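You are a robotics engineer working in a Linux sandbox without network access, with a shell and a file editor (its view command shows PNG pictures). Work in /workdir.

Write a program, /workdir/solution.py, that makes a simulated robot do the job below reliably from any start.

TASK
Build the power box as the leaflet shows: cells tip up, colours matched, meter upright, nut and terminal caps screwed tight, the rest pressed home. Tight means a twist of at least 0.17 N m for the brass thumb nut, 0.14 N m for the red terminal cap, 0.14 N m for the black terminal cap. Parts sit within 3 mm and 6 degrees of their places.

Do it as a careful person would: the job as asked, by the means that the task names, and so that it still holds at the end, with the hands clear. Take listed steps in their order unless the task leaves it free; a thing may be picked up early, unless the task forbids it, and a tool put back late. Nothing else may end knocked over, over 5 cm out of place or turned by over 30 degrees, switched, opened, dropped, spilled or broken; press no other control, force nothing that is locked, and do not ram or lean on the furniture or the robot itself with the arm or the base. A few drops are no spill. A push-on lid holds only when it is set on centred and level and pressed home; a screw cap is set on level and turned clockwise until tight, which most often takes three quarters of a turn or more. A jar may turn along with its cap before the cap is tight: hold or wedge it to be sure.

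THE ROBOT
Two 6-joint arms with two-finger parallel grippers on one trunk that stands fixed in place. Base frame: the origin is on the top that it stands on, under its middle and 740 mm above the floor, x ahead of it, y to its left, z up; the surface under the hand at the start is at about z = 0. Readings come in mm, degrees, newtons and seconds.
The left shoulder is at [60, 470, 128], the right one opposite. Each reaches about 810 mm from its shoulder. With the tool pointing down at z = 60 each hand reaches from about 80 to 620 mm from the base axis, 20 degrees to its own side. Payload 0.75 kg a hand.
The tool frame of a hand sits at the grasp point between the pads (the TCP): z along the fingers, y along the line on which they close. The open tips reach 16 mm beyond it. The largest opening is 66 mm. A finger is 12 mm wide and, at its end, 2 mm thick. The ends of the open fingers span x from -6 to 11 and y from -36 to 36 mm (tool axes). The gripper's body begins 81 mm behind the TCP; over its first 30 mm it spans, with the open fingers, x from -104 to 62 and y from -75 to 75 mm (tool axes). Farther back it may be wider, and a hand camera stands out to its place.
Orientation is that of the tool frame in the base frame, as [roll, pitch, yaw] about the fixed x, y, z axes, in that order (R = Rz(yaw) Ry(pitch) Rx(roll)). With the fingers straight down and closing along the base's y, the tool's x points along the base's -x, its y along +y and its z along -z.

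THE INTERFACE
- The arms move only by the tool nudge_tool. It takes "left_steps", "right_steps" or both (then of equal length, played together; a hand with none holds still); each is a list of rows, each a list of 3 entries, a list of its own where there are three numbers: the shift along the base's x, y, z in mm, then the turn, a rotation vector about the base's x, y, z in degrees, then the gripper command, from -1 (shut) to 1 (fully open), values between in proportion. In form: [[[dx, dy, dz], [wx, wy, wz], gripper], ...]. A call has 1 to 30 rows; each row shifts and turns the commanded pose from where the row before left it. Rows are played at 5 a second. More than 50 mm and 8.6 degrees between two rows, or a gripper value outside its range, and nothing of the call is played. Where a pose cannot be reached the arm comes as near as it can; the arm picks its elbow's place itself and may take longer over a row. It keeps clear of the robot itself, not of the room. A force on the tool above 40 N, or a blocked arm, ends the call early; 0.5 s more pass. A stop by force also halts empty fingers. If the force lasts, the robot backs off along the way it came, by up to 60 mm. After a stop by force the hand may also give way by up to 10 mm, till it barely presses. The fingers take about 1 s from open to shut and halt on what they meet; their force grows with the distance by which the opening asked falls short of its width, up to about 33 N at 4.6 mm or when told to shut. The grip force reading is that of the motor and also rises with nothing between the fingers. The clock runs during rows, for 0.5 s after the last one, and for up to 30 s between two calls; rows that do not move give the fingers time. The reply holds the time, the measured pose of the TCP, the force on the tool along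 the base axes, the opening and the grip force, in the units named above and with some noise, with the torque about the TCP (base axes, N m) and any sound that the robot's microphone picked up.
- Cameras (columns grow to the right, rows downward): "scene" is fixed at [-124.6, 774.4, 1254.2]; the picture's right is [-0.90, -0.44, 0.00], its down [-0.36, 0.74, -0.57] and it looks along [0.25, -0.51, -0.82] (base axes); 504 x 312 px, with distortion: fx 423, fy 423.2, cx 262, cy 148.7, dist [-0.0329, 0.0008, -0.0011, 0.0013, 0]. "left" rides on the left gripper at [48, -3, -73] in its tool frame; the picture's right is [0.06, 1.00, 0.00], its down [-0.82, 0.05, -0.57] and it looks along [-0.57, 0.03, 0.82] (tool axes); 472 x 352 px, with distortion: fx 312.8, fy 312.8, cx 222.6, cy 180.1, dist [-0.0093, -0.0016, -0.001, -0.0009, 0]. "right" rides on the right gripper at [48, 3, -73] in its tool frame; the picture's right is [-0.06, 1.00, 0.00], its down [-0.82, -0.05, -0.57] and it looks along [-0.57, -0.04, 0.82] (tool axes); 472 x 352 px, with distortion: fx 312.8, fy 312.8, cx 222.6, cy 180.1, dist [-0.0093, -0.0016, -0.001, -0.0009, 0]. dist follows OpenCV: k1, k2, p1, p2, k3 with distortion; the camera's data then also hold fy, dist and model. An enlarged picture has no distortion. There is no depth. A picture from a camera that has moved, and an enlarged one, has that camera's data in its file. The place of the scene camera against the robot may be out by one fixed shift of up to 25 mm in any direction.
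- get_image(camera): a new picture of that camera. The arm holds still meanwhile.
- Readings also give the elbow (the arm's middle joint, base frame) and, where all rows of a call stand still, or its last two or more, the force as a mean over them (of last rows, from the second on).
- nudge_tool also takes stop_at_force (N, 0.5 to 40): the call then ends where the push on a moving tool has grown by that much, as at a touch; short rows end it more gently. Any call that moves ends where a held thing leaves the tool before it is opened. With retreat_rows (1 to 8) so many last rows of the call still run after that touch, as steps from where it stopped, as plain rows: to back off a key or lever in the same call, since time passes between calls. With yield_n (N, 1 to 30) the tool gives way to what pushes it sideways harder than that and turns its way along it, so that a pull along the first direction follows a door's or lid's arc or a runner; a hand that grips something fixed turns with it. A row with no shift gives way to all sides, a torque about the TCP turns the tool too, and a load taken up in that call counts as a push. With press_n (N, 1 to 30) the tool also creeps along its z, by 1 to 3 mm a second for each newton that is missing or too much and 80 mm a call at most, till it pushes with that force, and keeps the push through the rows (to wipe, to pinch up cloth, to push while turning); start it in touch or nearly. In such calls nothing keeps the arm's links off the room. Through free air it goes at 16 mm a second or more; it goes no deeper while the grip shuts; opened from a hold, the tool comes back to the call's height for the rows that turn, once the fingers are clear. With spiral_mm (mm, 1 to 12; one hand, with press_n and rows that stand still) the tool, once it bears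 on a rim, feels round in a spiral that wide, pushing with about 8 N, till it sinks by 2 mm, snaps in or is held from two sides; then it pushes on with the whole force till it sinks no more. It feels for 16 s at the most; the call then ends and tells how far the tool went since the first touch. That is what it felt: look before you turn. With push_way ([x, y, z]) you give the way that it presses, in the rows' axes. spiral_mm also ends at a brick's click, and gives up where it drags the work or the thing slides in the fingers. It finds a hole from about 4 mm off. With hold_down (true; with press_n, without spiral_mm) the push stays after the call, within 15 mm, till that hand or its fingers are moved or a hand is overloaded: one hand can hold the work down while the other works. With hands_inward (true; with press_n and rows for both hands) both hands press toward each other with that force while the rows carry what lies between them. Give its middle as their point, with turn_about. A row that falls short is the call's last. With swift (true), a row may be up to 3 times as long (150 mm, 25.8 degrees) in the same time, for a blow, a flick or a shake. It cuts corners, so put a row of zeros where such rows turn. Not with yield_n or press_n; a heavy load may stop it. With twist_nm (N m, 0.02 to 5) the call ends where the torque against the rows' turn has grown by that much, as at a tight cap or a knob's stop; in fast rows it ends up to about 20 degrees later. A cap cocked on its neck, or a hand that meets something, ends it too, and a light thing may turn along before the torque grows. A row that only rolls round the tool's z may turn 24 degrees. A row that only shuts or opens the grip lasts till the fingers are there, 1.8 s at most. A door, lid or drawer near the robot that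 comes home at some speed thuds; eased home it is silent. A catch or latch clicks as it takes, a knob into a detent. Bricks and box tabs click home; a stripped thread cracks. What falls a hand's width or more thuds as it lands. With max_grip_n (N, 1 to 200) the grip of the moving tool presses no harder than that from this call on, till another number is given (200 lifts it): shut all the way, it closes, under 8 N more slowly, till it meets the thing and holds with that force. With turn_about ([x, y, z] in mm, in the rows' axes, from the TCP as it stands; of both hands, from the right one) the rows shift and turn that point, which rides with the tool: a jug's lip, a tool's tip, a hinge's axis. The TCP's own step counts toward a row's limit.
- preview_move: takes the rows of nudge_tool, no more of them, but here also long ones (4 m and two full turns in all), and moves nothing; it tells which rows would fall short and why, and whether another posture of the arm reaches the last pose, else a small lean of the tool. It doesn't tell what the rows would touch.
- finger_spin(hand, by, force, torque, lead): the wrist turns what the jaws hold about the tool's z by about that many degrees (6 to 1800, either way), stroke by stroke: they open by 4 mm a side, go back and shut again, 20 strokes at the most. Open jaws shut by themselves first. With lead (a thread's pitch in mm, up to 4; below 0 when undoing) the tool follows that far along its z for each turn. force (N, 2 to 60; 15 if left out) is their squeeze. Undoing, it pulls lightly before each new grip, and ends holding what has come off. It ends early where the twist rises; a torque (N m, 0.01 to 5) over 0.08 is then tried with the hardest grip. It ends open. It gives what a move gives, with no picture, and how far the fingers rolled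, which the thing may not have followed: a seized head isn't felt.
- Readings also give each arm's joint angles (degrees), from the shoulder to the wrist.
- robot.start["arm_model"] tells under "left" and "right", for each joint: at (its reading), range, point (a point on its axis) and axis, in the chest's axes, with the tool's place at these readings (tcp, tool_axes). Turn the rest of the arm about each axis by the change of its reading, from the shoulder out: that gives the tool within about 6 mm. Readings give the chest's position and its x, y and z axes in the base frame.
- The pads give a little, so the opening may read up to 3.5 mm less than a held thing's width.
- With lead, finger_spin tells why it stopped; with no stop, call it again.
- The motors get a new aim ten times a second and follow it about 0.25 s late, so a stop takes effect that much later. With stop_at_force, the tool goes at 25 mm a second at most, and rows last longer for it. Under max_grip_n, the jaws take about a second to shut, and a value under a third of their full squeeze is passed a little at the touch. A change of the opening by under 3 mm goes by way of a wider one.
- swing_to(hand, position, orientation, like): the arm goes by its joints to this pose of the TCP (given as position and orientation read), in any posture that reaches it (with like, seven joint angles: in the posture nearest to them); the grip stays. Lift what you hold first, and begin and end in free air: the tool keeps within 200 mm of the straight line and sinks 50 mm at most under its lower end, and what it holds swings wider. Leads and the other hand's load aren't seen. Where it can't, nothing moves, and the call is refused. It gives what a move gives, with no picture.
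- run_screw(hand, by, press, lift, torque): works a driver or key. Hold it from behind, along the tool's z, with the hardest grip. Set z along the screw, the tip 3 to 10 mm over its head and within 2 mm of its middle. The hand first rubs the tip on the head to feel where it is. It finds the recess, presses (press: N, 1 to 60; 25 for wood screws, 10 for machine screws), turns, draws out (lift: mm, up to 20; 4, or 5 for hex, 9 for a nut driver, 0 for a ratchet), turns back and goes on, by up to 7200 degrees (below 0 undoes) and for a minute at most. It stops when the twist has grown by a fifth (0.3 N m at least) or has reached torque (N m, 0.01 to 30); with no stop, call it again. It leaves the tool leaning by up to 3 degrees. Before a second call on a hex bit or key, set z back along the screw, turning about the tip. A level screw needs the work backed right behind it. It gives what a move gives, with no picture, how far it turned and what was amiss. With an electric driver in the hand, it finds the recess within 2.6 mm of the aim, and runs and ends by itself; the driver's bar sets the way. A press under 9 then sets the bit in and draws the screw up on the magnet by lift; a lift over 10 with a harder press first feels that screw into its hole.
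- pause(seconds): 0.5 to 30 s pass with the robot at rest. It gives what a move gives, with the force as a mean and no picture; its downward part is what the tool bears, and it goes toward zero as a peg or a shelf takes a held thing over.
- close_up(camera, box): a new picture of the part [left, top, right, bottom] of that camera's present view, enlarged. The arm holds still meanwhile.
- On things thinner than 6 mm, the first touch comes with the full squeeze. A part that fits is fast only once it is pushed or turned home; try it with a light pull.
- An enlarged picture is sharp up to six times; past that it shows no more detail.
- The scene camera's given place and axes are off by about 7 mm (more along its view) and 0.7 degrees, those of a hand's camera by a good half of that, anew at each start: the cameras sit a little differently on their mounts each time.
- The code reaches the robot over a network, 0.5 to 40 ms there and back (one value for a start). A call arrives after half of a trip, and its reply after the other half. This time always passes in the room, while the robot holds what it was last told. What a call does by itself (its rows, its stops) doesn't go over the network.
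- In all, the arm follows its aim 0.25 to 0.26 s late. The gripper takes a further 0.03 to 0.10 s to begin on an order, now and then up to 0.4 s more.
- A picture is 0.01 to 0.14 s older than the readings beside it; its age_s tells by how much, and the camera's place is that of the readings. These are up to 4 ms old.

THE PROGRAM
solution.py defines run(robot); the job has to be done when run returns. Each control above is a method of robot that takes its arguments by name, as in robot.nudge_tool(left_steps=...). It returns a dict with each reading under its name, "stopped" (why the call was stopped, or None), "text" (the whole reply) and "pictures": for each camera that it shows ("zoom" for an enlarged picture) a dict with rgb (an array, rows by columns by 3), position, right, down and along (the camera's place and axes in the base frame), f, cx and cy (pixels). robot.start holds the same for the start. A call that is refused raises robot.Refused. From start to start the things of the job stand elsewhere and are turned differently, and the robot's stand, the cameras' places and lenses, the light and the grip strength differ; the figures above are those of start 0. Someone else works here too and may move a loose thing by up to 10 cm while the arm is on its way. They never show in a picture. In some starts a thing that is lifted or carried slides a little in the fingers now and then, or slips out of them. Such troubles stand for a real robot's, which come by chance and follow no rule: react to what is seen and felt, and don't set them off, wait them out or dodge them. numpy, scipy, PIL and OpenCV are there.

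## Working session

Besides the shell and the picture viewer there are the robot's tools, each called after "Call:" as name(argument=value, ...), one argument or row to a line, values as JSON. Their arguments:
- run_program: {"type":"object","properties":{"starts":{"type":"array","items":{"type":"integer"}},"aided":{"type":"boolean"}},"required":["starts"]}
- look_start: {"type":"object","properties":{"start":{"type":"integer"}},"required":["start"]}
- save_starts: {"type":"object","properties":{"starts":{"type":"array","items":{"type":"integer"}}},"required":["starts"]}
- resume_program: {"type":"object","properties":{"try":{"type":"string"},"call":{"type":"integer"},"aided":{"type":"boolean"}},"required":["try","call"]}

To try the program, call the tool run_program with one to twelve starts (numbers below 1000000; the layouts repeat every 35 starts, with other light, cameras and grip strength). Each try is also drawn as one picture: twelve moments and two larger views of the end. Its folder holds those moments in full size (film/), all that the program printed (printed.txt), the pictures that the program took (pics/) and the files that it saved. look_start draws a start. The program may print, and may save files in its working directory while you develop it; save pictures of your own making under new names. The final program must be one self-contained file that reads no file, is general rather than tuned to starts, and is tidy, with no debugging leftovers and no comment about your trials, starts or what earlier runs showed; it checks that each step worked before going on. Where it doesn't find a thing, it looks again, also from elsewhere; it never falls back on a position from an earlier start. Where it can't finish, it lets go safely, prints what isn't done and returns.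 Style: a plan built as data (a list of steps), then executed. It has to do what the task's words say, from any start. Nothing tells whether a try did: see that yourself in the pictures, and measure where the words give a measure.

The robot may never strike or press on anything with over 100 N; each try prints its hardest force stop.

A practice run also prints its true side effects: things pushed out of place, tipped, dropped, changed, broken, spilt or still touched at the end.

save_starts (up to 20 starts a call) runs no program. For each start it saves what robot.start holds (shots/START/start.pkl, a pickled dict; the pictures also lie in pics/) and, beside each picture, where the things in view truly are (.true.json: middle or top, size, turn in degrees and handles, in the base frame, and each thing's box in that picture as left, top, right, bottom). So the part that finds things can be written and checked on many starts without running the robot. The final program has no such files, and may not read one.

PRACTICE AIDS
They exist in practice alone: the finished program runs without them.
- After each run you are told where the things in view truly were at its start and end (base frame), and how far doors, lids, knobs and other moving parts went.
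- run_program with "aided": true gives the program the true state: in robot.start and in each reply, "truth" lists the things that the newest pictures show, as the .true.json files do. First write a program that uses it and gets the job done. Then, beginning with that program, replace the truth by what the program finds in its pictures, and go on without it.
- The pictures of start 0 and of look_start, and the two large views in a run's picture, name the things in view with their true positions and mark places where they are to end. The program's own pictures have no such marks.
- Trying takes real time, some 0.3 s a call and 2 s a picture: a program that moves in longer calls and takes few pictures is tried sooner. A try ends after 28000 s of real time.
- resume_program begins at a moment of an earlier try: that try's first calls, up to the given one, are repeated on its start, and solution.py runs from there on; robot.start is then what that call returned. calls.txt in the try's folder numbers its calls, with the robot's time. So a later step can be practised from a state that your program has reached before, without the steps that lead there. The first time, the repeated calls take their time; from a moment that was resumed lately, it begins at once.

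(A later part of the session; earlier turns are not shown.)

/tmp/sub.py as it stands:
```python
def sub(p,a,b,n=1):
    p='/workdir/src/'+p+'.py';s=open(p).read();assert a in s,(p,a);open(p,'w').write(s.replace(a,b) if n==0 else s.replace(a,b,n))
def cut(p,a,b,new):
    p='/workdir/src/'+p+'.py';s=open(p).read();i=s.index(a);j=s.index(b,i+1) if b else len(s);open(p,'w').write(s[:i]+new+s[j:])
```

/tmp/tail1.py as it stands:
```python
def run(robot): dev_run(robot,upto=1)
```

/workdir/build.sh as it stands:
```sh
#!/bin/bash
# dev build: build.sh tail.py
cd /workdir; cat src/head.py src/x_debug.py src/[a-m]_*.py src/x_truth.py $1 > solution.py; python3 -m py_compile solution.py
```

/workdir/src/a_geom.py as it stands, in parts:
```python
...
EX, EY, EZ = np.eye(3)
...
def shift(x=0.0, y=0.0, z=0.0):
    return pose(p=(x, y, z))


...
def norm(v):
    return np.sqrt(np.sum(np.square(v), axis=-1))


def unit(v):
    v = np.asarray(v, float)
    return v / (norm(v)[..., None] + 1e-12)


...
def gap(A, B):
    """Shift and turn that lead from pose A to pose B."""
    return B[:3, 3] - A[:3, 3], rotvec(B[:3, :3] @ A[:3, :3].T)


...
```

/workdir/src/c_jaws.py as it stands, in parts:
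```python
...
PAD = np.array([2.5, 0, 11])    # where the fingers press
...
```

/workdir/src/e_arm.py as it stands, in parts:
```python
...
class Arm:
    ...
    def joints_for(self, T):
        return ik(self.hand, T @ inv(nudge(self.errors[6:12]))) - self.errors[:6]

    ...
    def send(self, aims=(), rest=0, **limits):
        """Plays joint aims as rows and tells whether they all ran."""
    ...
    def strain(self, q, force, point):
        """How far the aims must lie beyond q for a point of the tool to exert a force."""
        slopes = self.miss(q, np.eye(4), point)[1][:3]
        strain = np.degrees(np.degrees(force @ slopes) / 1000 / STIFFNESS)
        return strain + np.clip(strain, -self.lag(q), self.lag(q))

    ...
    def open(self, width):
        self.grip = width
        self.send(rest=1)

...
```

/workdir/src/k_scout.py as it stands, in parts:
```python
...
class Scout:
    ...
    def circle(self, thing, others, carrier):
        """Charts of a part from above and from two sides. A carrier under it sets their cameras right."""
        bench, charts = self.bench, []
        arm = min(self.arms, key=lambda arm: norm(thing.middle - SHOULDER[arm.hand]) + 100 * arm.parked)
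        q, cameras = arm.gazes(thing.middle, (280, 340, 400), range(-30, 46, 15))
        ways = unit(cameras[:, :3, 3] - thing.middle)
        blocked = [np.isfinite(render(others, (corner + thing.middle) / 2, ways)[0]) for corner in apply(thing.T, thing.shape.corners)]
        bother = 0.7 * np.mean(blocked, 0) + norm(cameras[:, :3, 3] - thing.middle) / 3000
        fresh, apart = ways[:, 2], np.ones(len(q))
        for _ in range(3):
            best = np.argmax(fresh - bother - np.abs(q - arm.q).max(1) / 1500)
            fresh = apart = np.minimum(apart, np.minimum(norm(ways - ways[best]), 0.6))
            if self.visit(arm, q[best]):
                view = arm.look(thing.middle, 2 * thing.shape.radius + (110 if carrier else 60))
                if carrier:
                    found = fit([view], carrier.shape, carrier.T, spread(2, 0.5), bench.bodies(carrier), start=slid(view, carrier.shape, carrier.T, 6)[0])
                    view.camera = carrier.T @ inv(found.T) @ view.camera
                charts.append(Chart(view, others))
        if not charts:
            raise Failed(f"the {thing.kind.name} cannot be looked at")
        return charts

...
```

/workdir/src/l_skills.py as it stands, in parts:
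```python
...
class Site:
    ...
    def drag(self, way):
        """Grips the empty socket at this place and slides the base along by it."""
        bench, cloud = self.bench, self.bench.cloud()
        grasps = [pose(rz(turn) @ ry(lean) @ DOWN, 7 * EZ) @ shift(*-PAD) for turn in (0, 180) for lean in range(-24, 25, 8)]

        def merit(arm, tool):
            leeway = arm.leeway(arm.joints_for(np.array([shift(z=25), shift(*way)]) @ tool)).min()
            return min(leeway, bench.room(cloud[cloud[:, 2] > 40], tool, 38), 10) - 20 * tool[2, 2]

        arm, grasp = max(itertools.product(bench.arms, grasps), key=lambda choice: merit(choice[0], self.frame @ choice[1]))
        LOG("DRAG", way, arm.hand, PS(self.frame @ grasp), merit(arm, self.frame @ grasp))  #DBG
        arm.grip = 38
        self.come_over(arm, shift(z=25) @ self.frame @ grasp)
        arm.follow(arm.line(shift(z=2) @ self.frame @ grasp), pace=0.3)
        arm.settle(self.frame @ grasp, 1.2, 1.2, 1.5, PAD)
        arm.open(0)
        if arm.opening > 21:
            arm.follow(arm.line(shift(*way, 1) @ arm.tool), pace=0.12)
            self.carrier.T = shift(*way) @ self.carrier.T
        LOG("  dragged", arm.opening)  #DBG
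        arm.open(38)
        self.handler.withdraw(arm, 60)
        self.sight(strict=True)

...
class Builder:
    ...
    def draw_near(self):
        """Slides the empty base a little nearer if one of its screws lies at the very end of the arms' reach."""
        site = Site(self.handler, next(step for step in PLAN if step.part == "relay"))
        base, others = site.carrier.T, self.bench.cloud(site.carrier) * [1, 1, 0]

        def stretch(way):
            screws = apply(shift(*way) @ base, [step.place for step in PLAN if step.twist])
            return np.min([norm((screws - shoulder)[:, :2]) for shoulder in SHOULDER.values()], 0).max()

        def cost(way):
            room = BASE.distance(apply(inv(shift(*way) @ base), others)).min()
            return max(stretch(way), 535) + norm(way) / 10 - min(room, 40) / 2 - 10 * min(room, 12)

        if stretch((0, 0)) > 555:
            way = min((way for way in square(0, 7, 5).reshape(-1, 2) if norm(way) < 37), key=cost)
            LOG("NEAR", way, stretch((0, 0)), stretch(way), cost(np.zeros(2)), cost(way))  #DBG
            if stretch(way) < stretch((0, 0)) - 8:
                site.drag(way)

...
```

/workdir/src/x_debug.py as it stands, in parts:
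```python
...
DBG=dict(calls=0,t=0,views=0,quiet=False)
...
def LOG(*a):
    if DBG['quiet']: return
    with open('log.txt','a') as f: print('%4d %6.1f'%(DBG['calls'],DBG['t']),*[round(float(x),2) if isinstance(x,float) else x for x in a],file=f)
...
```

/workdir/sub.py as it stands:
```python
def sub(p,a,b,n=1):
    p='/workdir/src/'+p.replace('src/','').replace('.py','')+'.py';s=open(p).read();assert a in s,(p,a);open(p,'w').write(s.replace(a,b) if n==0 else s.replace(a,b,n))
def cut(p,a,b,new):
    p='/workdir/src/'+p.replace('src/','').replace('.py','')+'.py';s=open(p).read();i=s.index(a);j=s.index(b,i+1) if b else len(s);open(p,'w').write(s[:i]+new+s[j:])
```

Call:
run_program(
  starts=[188,163,166],
  aided=true,
)

```text
start 188: the program ran to its end; ended at 197 s after 199 calls; force stops 0; side effects: none; picture: runs/031_start188/film.png
truly, at the start (base frame, mm): power box base middle [404.0, -24.0, 53.0], turned -104.0 degrees; battery cell middle [352.0, 306.0, 38.0], turned -57.0 degrees; battery cell middle [45.0, 193.0, 33.0], turned -126.0 degrees; battery cell middle [245.0, 136.0, 33.0], turned 143.0 degrees; battery cell middle [107.0, 93.0, 33.0], turned 111.0 degrees; battery cell middle [299.0, 399.0, 33.0], turned -110.0 degrees; battery cell middle [250.0, 15.0, 33.0], turned 100.0 degrees; contact plate middle [258.0, -163.0, 14.0], turned -94.0 degrees; brass thumb nut middle [249.0, -283.0, 8.0], turned -98.0 degrees; red fuse middle [344.0, 197.0, 10.0], turned 21.0 degrees; blue fuse middle [489.0, 334.0, 17.0], turned 125.0 degrees; yellow fuse middle [325.0, 289.0, 24.0], turned -110.0 degrees; relay middle [146.0, 20.0, 18.0], turned -123.0 degrees; relay middle [126.0, -67.0, 18.0], turned 74.0 degrees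; finned charger middle [227.0, 391.0, 8.0], turned -8.0 degrees; power box hood middle [410.0, -272.0, 68.0], turned -86.0 degrees
truly, at the end (base frame, mm): power box base middle [404.0, -18.0, 53.0], turned -105.0 degrees; battery cell middle [352.0, 306.0, 38.0], turned -57.0 degrees; battery cell middle [444.0, 25.0, 53.0], turned -41.0 degrees; battery cell middle [245.0, 136.0, 33.0], turned 143.0 degrees; battery cell middle [107.0, 93.0, 33.0], turned 111.0 degrees; battery cell middle [299.0, 399.0, 33.0], turned -110.0 degrees; battery cell middle [250.0, 15.0, 33.0], turned 100.0 degrees; contact plate middle [258.0, -163.0, 14.0], turned -94.0 degrees; brass thumb nut middle [249.0, -283.0, 8.0], turned -98.0 degrees; red fuse middle [344.0, 197.0, 10.0], turned 21.0 degrees; blue fuse middle [489.0, 334.0, 17.0], turned 125.0 degrees; yellow fuse middle [325.0, 289.0, 24.0], turned -110.0 degrees; relay middle [146.0, 20.0, 18.0], turned -123.0 degrees; relay middle [126.0, -67.0, 18.0], turned 74.0 degrees; finned charger middle [227.0, 391.0, 8.0], turned -8.0 degrees; power box hood middle [410.0, -272.0, 68.0], turned -86.0 degrees

start 163: the program ran to its end; ended at 168 s after 171 calls; force stops 0; side effects: none; picture: runs/031_start163/film.png
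truly, at the start (base frame, mm): power box base middle [327.0, -23.0, 53.0], turned -173.0 degrees; battery cell middle [426.0, 207.0, 38.0], turned -50.0 degrees; battery cell middle [382.0, 407.0, 33.0], turned 20.0 degrees; battery cell middle [187.0, 288.0, 33.0], turned 19.0 degrees; battery cell middle [277.0, 286.0, 38.0], turned -162.0 degrees; battery cell middle [353.0, 196.0, 38.0], turned 162.0 degrees; contact plate middle [248.0, -233.0, 14.0], turned -104.0 degrees; brass thumb nut middle [410.0, -195.0, 8.0], turned 147.0 degrees; red fuse middle [97.0, 212.0, 17.0], turned 69.0 degrees; blue fuse middle [415.0, 120.0, 17.0], turned -105.0 degrees; yellow fuse middle [168.0, 193.0, 17.0], turned 18.0 degrees; relay middle [479.0, -53.0, 18.0], turned 90.0 degrees; relay middle [289.0, 87.0, 18.0], turned -150.0 degrees; finned charger middle [104.0, 282.0, 8.0], turned -16.0 degrees; power box hood middle [535.0, -333.0, 68.0], turned -102.0 degrees; volt meter middle [217.0, -423.0, 13.0], turned 157.0 degrees
truly, at the end (base frame, mm): power box base middle [314.0, -14.0, 53.0], turned -173.0 degrees; battery cell middle [426.0, 207.0, 38.0], turned -50.0 degrees; battery cell middle [382.0, 407.0, 33.0], turned 20.0 degrees; battery cell middle [368.0, -35.0, 53.0], turned -5.0 degrees; battery cell middle [277.0, 286.0, 38.0], turned -162.0 degrees; battery cell middle [353.0, 196.0, 38.0], turned 162.0 degrees; battery cell middle [320.0, 381.0, 33.0], turned 65.0 degrees; contact plate middle [248.0, -233.0, 14.0], turned -104.0 degrees; brass thumb nut middle [410.0, -195.0, 8.0], turned 147.0 degrees; red fuse middle [97.0, 212.0, 17.0], turned 69.0 degrees; blue fuse middle [415.0, 120.0, 17.0], turned -105.0 degrees; yellow fuse middle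 [168.0, 193.0, 17.0], turned 18.0 degrees; relay middle [479.0, -53.0, 18.0], turned 90.0 degrees; relay middle [289.0, 87.0, 18.0], turned -150.0 degrees; finned charger middle [104.0, 282.0, 8.0], turned -16.0 degrees; power box hood middle [535.0, -333.0, 68.0], turned -102.0 degrees

start 166: the program ran to its end; ended at 252 s after 274 calls; force stops 0; side effects: none; picture: runs/031_start166/film.png
truly, at the start (base frame, mm): power box base middle [342.0, -34.0, 53.0], turned -158.0 degrees; battery cell middle [553.0, 268.0, 33.0], turned -56.0 degrees; battery cell middle [130.0, 365.0, 33.0], turned -2.0 degrees; battery cell middle [473.0, 273.0, 9.0], turned -90.0 degrees; battery cell middle [383.0, 103.0, 33.0], turned 118.0 degrees; battery cell middle [104.0, -53.0, 33.0], turned 141.0 degrees; battery cell middle [180.0, 21.0, 33.0], turned -33.0 degrees; contact plate middle [284.0, -251.0, 14.0], turned -114.0 degrees; brass thumb nut middle [204.0, -193.0, 8.0], turned 17.0 degrees; red fuse middle [146.0, 114.0, 17.0], turned 52.0 degrees; yellow fuse middle [129.0, 65.0, 17.0], turned -63.0 degrees; relay middle [322.0, 389.0, 18.0], turned 172.0 degrees; relay middle [485.0, 151.0, 13.0], turned -75.0 degrees; finned charger middle [211.0, 209.0, 8.0], turned 145.0 degrees; power box hood middle [423.0, -263.0, 68.0], turned -85.0 degrees; volt meter middle [238.0, -369.0, 13.0], turned -14.0 degrees
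truly, at the end (base frame, mm): power box base middle [322.0, -47.0, 53.0], turned -160.0 degrees; battery cell middle [553.0, 268.0, 33.0], turned -56.0 degrees; battery cell middle [130.0, 365.0, 33.0], turned -2.0 degrees; battery cell middle [473.0, 273.0, 9.0], turned -90.0 degrees; battery cell middle [383.0, 103.0, 33.0], turned 118.0 degrees; battery cell middle [379.0, -55.0, 53.0], turned 111.0 degrees; battery cell middle [180.0, 21.0, 33.0], turned -33.0 degrees; contact plate middle [284.0, -251.0, 14.0], turned -114.0 degrees; brass thumb nut middle [204.0, -193.0, 8.0], turned 17.0 degrees; blue fuse middle [134.0, 257.0, 17.0], turned 174.0 degrees; relay middle [322.0, 389.0, 18.0], turned 172.0 degrees; relay middle [485.0, 151.0, 13.0], turned -75.0 degrees; finned charger middle [211.0, 209.0, 8.0], turned 145.0 degrees; power box hood middle [423.0, -263.0, 68.0], turned -85.0 degrees; volt meter middle [238.0, -369.0, 13.0], turned -14.0 degrees; charging outlet middle [68.0, -214.0, 13.0], turned 174.0 degrees
```

```bash
cd /workdir && for s in 188 163 166; do n=$(grep NEAR runs/031_start$s/log.txt | awk '{print $1}'); W=210 ./rng 031_$s $n $((n+14)) | grep -v survey; echo; done; ls runs/031_start188 runs/031_start188/film
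```

```text
152 NEAR [-20 30] 583.94 548.25 449.59 411.86
152 DRAG [-20 30] right [423.2 -43.4 40.2 | -180.0 8.0 -104.7] 29.81
152 travel left [ 0. -12. 95. -15. 90. 90.] level 0 0 slack 12.0
153 > l{14} [378.42 414.32 281.86] F [10.8 -0.2 5. ] M [0.14, -0.34, 0.06] w 65.9 0.0 
153 travel right [ 48.19 39.05 49.03 5.04 83. -30.07] level 0 0 slack 10.36
154 > r{12} [422.11 -42.46 135.92] F [-13.8 -16.4 -3.2] M [-0.18, 0.33, 0.06] w 37.9 0.2 
155 sight view 115 0.66 710 [0.36 0.13 0.01 0.07 0.12 0.13] [400.9 -26.9 0.1 | -0.1 0.0 -104.6]
155 travel right [ 48.11 40.59 59.65 5.36 70.91 -31.1 ] level 0 0 slack 4.39
156 > r{4} [422.85 -42.94 65.51] F [1.6 2.9 4.6] M [-0.17, 0.31, 0.03] w 37.9 0.2 
157 sight view 116 0.69 894 [-0.15 -0.02 -0.22 0.05 -0.02 -0.08] [400.8 -26.9 -0.1 | -0.1 0.1 -104.6]
158 > r{3} [423.02 -43.69 42.22] F [2.3 2.8 5.3] M [-0.26, 0.19, 0.01] w 37.9 0.0 
161 > r{8} [424.9 -36.46 38.86] F [-14.3 -27. -0.3] M [0.15, -0.1, 0.26] w 25.1 27.0 
161 dragged 25.1
162 > r{1} [420.28 -27.85 40.16] F [-10.6 -18.6 -1. ] M [0.14, -0.19, -0.03] w 38.6 1.4 
163 > r{6} [399. -18.97 100.03] F [ 1.9 3.9 -7.5] M [0.2, -0.24, -0.02] w 37.9 0.1 
164 sight view 117 0.09 616 [-9.29 -8.11 0.65 -0.11 -0.1 1.93] [371.0 -5.8 0.4 | -0.0 0.0 -102.7]
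164 TROUBLE the base has been moved
165 > r{4} [394.86 -20.5 135.22] F [ 1.2 0.7 -7.2] M [0.17, -0.3, -0.03] w 37.9 0.0 
165 travel right [ 45.29 15.42 58.24 -13.46 114.49 -59.63] level 0 0 slack 12.0
166 > r{8} [ 363.42 -221.23 295.32] F [11. 10.7 5.4] M [0.3, -0.15, 0.11] w 65.9 0.0 

116 NEAR [-35 0] 559.97 540.06 425.93 407.82
116 DRAG [-35 0] left [312.3 -47.4 39.5 | 180.0 -8.0 6.5] 29.81
116 travel left [-65.69 46.53 35.51 4.67 91.85 109.21] level 0 0 slack 10.95
117 > l{9} [312.42 -47.31 135.51] F [-11.3 22.7 -5.8] M [-0.26, -0.23, 0.0] w 37.8 0.1 
118 sight view 89 0.57 598 [ 0.21 -0.07 -0.53 0.16 0.03 -0.1 ] [324.5 -19.9 -0.5 | -0.2 -0.0 -173.6]
118 travel left [-65.64 49.73 42.78 4.58 84.59 108.37] level 0 0 slack 7.88
119 > l{4} [312.02 -46.48 65.81] F [ 1.4 -2.2 4.9] M [0.33, 0.21, 0.02] w 37.8 0.0 
120 sight view 90 0.58 706 [ 0.09 -0.38 -0.16 -0.01 -0.14 0.07] [324.6 -20.3 -0.6 | -0.1 0.1 -173.5]
121 > l{3} [312.9 -48.12 41.11] F [ 1.7 -2.2 4.3] M [0.29, 0.3, 0.04] w 37.8 0.0 
130 > l{8} [299.58 -38.73 39.45] F [ 13.6 -18. -5.4] M [0.29, 0.07, -0.34] w 25.0 33.2 
130 dragged 25.0

227 NEAR [-35 -5] 566.68 542.92 433.24 410.12
227 DRAG [-35 -5] right [339.8 -61.7 39.5 | 180.0 -8.0 23.1] 29.81
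227 travel left [ 0. -12. 95. -15. 90. 90.] level 0 0 slack 12.0
228 > l{15} [375.96 425.56 278.11] F [ 8.9 -0.1 1.3] M [0.07, -0.33, 0.11] w 66.0 0.1 
228 travel right [ 56.73 23.44 75.6 -4.1 75.62 -146.21] level 0 0 slack 8.79
229 > r{16} [339.18 -61.22 134.3 ] F [-6.1 -8.7 -0.1] M [-0.23, 0.26, -0.08] w 37.9 0.1 
230 sight view 176 0.53 710 [ 0.2 -0.1 0.65 -0.07 0.1 0.12] [343.5 -32.0 0.6 | 0.0 -0.1 -156.8]
230 travel right [ 56.67 27.05 83.33 -4.39 64.42 -145.4 ] level 0 0 slack 7.75
231 > r{4} [339.55 -60.35 64.85] F [1.6 2.3 4.6] M [-0.23, 0.24, -0.04] w 37.9 0.0 
232 sight view 177 0.53 763 [-0.15 -0.49 -0.51 0.31 0.11 -0.08] [343.4 -32.4 0.3 | -0.3 -0.1 -156.9]
233 > r{3} [339.62 -62.01 41.29] F [1.1 1.9 4.3] M [-0.3, 0.17, -0.06] w 37.9 0.0 
236 > r{8} [318.15 -75.61 39.35] F [15.6 15.8 -7.1] M [-0.5, 0.28, -0.21] w 25.0 33.6 
236 dragged 25.0
237 > r{1} [309.12 -72.01 41.18] F [ 8.9 12.2 -3.5] M [-0.26, 0.09, 0.0] w 38.2 0.9 
238 > r{6} [291.4 -70.07 101.67] F [ 1.3 1.3 -6.8] M [0.24, -0.19, 0.04] w 37.9 0.1 
239 sight view 178 0.55 807 [13.49 -7.39 0.26 -0.1 0.07 -2.6 ] [323.1 -44.8 0.5 | -0.2 -0.2 -159.5]
239 ===== 0 cell
239 route cell 35 [('right', '[104.9 -52.6 62.5 | 179.3 7.9 -76.4]', '[380.9 -51.7 82.4 | 179.7 9.1 -99.5]')]
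240 > r{1} [290.81 -69.49 102.06] F [ 1.4 3.3 -6.4] M [0.05, -0.12, 0.01] w 29.8 0.0 
240 travel right [ 81.13 9.89 102.3 4.59 61.96 -25.11] level 0 0 slack 2.67
241 > r{15} [101.65 -55.92 102.92] F [ 1.5 8.5 -2. ] M [0.06, -0.05, 0.05] w 29.8 0.0 

runs/031_start188:
calls.txt
film
film.png
fits.pkl
log.txt
pics
printed.txt
solution.py
states.pkl
trace.pkl
views.pkl

runs/031_start188/film:
00_0s.png
01_14s.png
02_37s.png
03_53s.png
04_64s.png
05_84s.png
06_98s.png
07_116s.png
08_131s.png
09_149s.png
10_180s.png
11_197s.png
```

```bash
cd /workdir && cat > /tmp/e.py <<'E'
exec(open('/workdir/sub.py').read())
f='l_skills'
cut(f,'''        if arm.opening > 21:
''','''        arm.open(38)
''','''        start, goal = arm.tool, shift(*way) @ arm.tool
        for force in (3, 5, 7, 10):
            left, q = gap(arm.tool, goal)[0], arm.joints_for(goal)
            if norm(left) > 5 and arm.opening > 21 and not arm.stopped:
                arm.send(np.linspace(arm.aim, q + arm.strain(q, force * unit(left) + EZ, PAD), 9)[1:])
        arm.send([arm.q])
        self.carrier.T = shift(*gap(start, arm.tool)[0][:2]) @ self.carrier.T
        LOG("  dragged", arm.opening, gap(start, arm.tool))  #DBG
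''')
sub(f,'norm(way) < 37','norm(way) < 36')
E
./py /tmp/e.py && ./build.sh /tmp/tail1.py; sed -i 's/upto=1/upto=0/' /tmp/tail1.py; ./build.sh /tmp/tail1.py
```

```text
(no output)
```

Call:
run_program(
  starts=[188,163,166],
  aided=true,
)

```text
start 188: the program ran to its end; ended at 181 s after 188 calls; force stops 0; side effects: none; picture: runs/032_start188/film.png
truly, at the start (base frame, mm): power box base middle [404.0, -24.0, 53.0], turned -104.0 degrees; battery cell middle [352.0, 306.0, 38.0], turned -57.0 degrees; battery cell middle [45.0, 193.0, 33.0], turned -126.0 degrees; battery cell middle [245.0, 136.0, 33.0], turned 143.0 degrees; battery cell middle [107.0, 93.0, 33.0], turned 111.0 degrees; battery cell middle [299.0, 399.0, 33.0], turned -110.0 degrees; battery cell middle [250.0, 15.0, 33.0], turned 100.0 degrees; contact plate middle [258.0, -163.0, 14.0], turned -94.0 degrees; brass thumb nut middle [249.0, -283.0, 8.0], turned -98.0 degrees; red fuse middle [344.0, 197.0, 10.0], turned 21.0 degrees; blue fuse middle [489.0, 334.0, 17.0], turned 125.0 degrees; yellow fuse middle [325.0, 289.0, 24.0], turned -110.0 degrees; relay middle [146.0, 20.0, 18.0], turned -123.0 degrees; relay middle [126.0, -67.0, 18.0], turned 74.0 degrees; finned charger middle [227.0, 391.0, 8.0], turned -8.0 degrees; power box hood middle [410.0, -272.0, 68.0], turned -86.0 degrees
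truly, at the end (base frame, mm): power box base middle [427.0, -36.0, 53.0], turned -110.0 degrees; battery cell middle [352.0, 306.0, 38.0], turned -57.0 degrees; battery cell middle [45.0, 193.0, 33.0], turned -126.0 degrees; battery cell middle [245.0, 136.0, 33.0], turned 143.0 degrees; battery cell middle [107.0, 93.0, 33.0], turned 111.0 degrees; battery cell middle [299.0, 399.0, 33.0], turned -110.0 degrees; battery cell middle [250.0, 15.0, 33.0], turned 100.0 degrees; contact plate middle [258.0, -163.0, 14.0], turned -94.0 degrees; brass thumb nut middle [249.0, -283.0, 8.0], turned -98.0 degrees; red fuse middle [344.0, 197.0, 10.0], turned 21.0 degrees; blue fuse middle [489.0, 334.0, 17.0], turned 125.0 degrees; yellow fuse middle [325.0, 289.0, 24.0], turned -110.0 degrees; relay middle [146.0, 20.0, 18.0], turned -123.0 degrees; relay middle [126.0, -67.0, 18.0], turned 74.0 degrees; finned charger middle [227.0, 391.0, 8.0], turned -8.0 degrees; power box hood middle [410.0, -272.0, 68.0], turned -86.0 degrees

start 163: the program ran to its end; ended at 125 s after 127 calls; force stops 0; side effects: none; picture: runs/032_start163/film.png
truly, at the start (base frame, mm): power box base middle [327.0, -23.0, 53.0], turned -173.0 degrees; battery cell middle [426.0, 207.0, 38.0], turned -50.0 degrees; battery cell middle [382.0, 407.0, 33.0], turned 20.0 degrees; battery cell middle [187.0, 288.0, 33.0], turned 19.0 degrees; battery cell middle [277.0, 286.0, 38.0], turned -162.0 degrees; battery cell middle [353.0, 196.0, 38.0], turned 162.0 degrees; contact plate middle [248.0, -233.0, 14.0], turned -104.0 degrees; brass thumb nut middle [410.0, -195.0, 8.0], turned 147.0 degrees; red fuse middle [97.0, 212.0, 17.0], turned 69.0 degrees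; blue fuse middle [415.0, 120.0, 17.0], turned -105.0 degrees; yellow fuse middle [168.0, 193.0, 17.0], turned 18.0 degrees; relay middle [479.0, -53.0, 18.0], turned 90.0 degrees; relay middle [289.0, 87.0, 18.0], turned -150.0 degrees; finned charger middle [104.0, 282.0, 8.0], turned -16.0 degrees; power box hood middle [535.0, -333.0, 68.0], turned -102.0 degrees; volt meter middle [217.0, -423.0, 13.0], turned 157.0 degrees
truly, at the end (base frame, mm): power box base middle [290.0, -25.0, 53.0], turned -174.0 degrees; battery cell middle [426.0, 207.0, 38.0], turned -50.0 degrees; battery cell middle [382.0, 407.0, 33.0], turned 20.0 degrees; battery cell middle [187.0, 288.0, 33.0], turned 19.0 degrees; battery cell middle [277.0, 286.0, 38.0], turned -162.0 degrees; battery cell middle [353.0, 196.0, 38.0], turned 162.0 degrees; battery cell middle [320.0, 381.0, 33.0], turned 65.0 degrees; contact plate middle [248.0, -233.0, 14.0], turned -104.0 degrees; brass thumb nut middle [410.0, -195.0, 8.0], turned 147.0 degrees; red fuse middle [97.0, 212.0, 17.0], turned 69.0 degrees; blue fuse middle [415.0, 120.0, 17.0], turned -105.0 degrees; yellow fuse middle [168.0, 193.0, 17.0], turned 18.0 degrees; relay middle [479.0, -53.0, 18.0], turned 90.0 degrees; relay middle [289.0, 87.0, 18.0], turned -150.0 degrees; finned charger middle [104.0, 282.0, 8.0], turned -16.0 degrees; power box hood middle [535.0, -333.0, 68.0], turned -102.0 degrees

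start 166: the program ran to its end; ended at 238 s after 249 calls; force stops 0; side effects: none; picture: runs/032_start166/film.png
truly, at the start (base frame, mm): power box base middle [342.0, -34.0, 53.0], turned -158.0 degrees; battery cell middle [553.0, 268.0, 33.0], turned -56.0 degrees; battery cell middle [130.0, 365.0, 33.0], turned -2.0 degrees; battery cell middle [473.0, 273.0, 9.0], turned -90.0 degrees; battery cell middle [383.0, 103.0, 33.0], turned 118.0 degrees; battery cell middle [104.0, -53.0, 33.0], turned 141.0 degrees; battery cell middle [180.0, 21.0, 33.0], turned -33.0 degrees; contact plate middle [284.0, -251.0, 14.0], turned -114.0 degrees; brass thumb nut middle [204.0, -193.0, 8.0], turned 17.0 degrees; red fuse middle [146.0, 114.0, 17.0], turned 52.0 degrees; yellow fuse middle [129.0, 65.0, 17.0], turned -63.0 degrees; relay middle [322.0, 389.0, 18.0], turned 172.0 degrees; relay middle [485.0, 151.0, 13.0], turned -75.0 degrees; finned charger middle [211.0, 209.0, 8.0], turned 145.0 degrees; power box hood middle [423.0, -263.0, 68.0], turned -85.0 degrees; volt meter middle [238.0, -369.0, 13.0], turned -14.0 degrees
truly, at the end (base frame, mm): power box base middle [307.0, -39.0, 53.0], turned -158.0 degrees; battery cell middle [553.0, 268.0, 33.0], turned -56.0 degrees; battery cell middle [130.0, 365.0, 33.0], turned -2.0 degrees; battery cell middle [473.0, 273.0, 9.0], turned -90.0 degrees; battery cell middle [383.0, 103.0, 33.0], turned 118.0 degrees; battery cell middle [104.0, -53.0, 33.0], turned 141.0 degrees; battery cell middle [180.0, 21.0, 33.0], turned -33.0 degrees; contact plate middle [284.0, -251.0, 14.0], turned -114.0 degrees; brass thumb nut middle [204.0, -193.0, 8.0], turned 17.0 degrees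; blue fuse middle [134.0, 257.0, 17.0], turned 174.0 degrees; relay middle [322.0, 389.0, 18.0], turned 172.0 degrees; relay middle [485.0, 151.0, 13.0], turned -75.0 degrees; finned charger middle [211.0, 209.0, 8.0], turned 145.0 degrees; power box hood middle [423.0, -263.0, 68.0], turned -85.0 degrees; volt meter middle [238.0, -369.0, 13.0], turned -14.0 degrees; charging outlet middle [68.0, -214.0, 13.0], turned 174.0 degrees
```

```bash
cd /workdir && for s in 188 163; do n=$(grep NEAR runs/032_start$s/log.txt | awk '{print $1}'); W=260 ./rng 032_$s $((n+4)) $((n+20)) | grep -v survey | head -16; echo; done
```

```text
174 > r{4} [423.02 -43.26 65.61] F [1.6 3.2 4.6] M [-0.32, 0.14, 0.05] w 37.9 0.2 
175 sight view 134 0.69 899 [ 0.12 0.1 -0.12 0.09 0.01 -0.06] [400.8 -26.8 -0.2 | -0.2 0.1 -104.6]
176 > r{3} [423.15 -43.6 42.49] F [1.7 1.4 5. ] M [-0.34, 0.14, 0.11] w 37.9 0.0 
179 > r{8} [390.29 -15.3 39.8 ] F [-12.9 -21.9 -8.2] M [0.31, -0.24, 0.17] w 24.9 27.2 
180 > r{8} [413.25 -32.02 39.98] F [-11.9 -8.9 -7. ] M [0.03, 0.62, -0.02] w 24.9 27.2 
181 > r{8} [367.48 2.96 40.12] F [-2. -8.8 -6. ] M [0.34, -0.22, -0.04] w 24.9 26.4 
182 > r{8} [443.63 -57.81 40.31] F [-12.9 -6.4 -5.8] M [0.43, 0.43, 0.08] w 24.9 26.8 
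183 > r{1} [443.63 -57.5 40.1 ] F [14.4 13.9 3.5] M [-0.14, 0.78, 0.18] w 24.9 27.8 
183 dragged 24.9 (array([ 20.01, -13.92, 0.33]), array([-0.24, -0.59, -5.51]))
184 > r{1} [443.43 -57.5 39.8 ] F [ 6.1 7.9 -1.5] M [0.06, 0.12, 0.02] w 37.9 0.2 
185 > r{6} [439.09 -64.7 99.09] F [ 1.7 1.8 -8. ] M [0.22, -0.26, -0.02] w 37.9 0.1 
186 sight view 135 0.68 688 [ 0.64 -0.27 0.23 -0.06 -0.01 -5.27] [423.1 -39.0 0.0 | -0.1 0.0 -109.9]
187 > r{4} [436.52 -69.04 134.09] F [ 1.7 1.8 -7.9] M [0.16, -0.3, -0.03] w 37.9 0.1 
187 travel right [ -0. -12. 95. 15. 90. -90.] level 0 0 slack 12.0
188 > r{10} [ 372.49 -421.96 277.63] F [11. 1.1 4.9] M [-0.09, -0.3, -0.13] w 37.9 0.2 
188 END [] 0

116 sight view 86 0.57 698 [ 0.09 0.25 -0.32 0.05 -0.09 -0.01] [324.6 -20.0 -0.5 | -0.1 0.1 -173.5]
117 > l{3} [312.69 -48.05 42.28] F [ 1.5 -2.7 4.5] M [0.31, 0.28, 0.01] w 37.8 0.0 
120 > l{8} [296.57 -41.04 37.82] F [ 18. -20.5 -1.4] M [0.15, -0.04, -0.21] w 25.0 32.7 
121 > l{8} [274.05 -50.26 37.72] F [ 13. -14.5 -1.1] M [0.78, -0.12, -0.07] w 25.0 33.2 
122 > l{1} [274.14 -50.06 37.71] F [ 1.4 -2.7 -1.1] M [-0.07, 0.37, -0.03] w 25.0 32.9 
122 dragged 25.0 (array([-38.64, -2.6 , -0.3 ]), array([ 0.11, -0.75, -1.38]))
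123 > l{1} [274.74 -49.58 37.85] F [ 2.8 -5.8 -0.6] M [-0.03, 0.18, -0.01] w 37.8 0.1 
124 > l{6} [266.21 -51.84 93.71] F [ 0.9 -2.4 -7.5] M [-0.39, -0.11, -0.02] w 37.8 0.1 
125 sight view 87 0.56 794 [ 0.56 -0.05 0.21 -0.04 0.23 -1.15] [287.0 -22.8 -0.4 | -0.1 -0.1 -174.7]
126 > l{4} [260.15 -52.45 127.44] F [-4.2 14.4 -5.7] M [-0.4, 0.02, -0.01] w 37.8 0.1 
126 travel left [ 0. -12. 95. -15. 90. 90.] level 0 0 slack 8.99
127 > l{14} [376.05 425.99 275.63] F [10.3 0.6 5.8] M [0.13, 0.32, -0.05] w 37.8 0.1 
127 END [] 0
127 USAGE 265 MB 33.43
```

```bash
cd /workdir && cat > /tmp/e.py <<'E'
exec(open('/workdir/sub.py').read())
f='l_skills'
cut(f,'''        for force in (3, 5, 7, 10):
''','''        arm.send([arm.q])
        self.carrier.T''','''        for _ in range(3):
            if norm(gap(arm.tool, goal)[0]) > 5 and arm.opening > 21 and not arm.stopped:
                arm.send(np.linspace(arm.aim, arm.aim + arm.joints_for(goal) - arm.q, 9)[1:])
''')
E
./py /tmp/e.py && ./build.sh /tmp/tail.py; cat /tmp/tail.py
```

```text
def run(robot): dev_run(robot)
```

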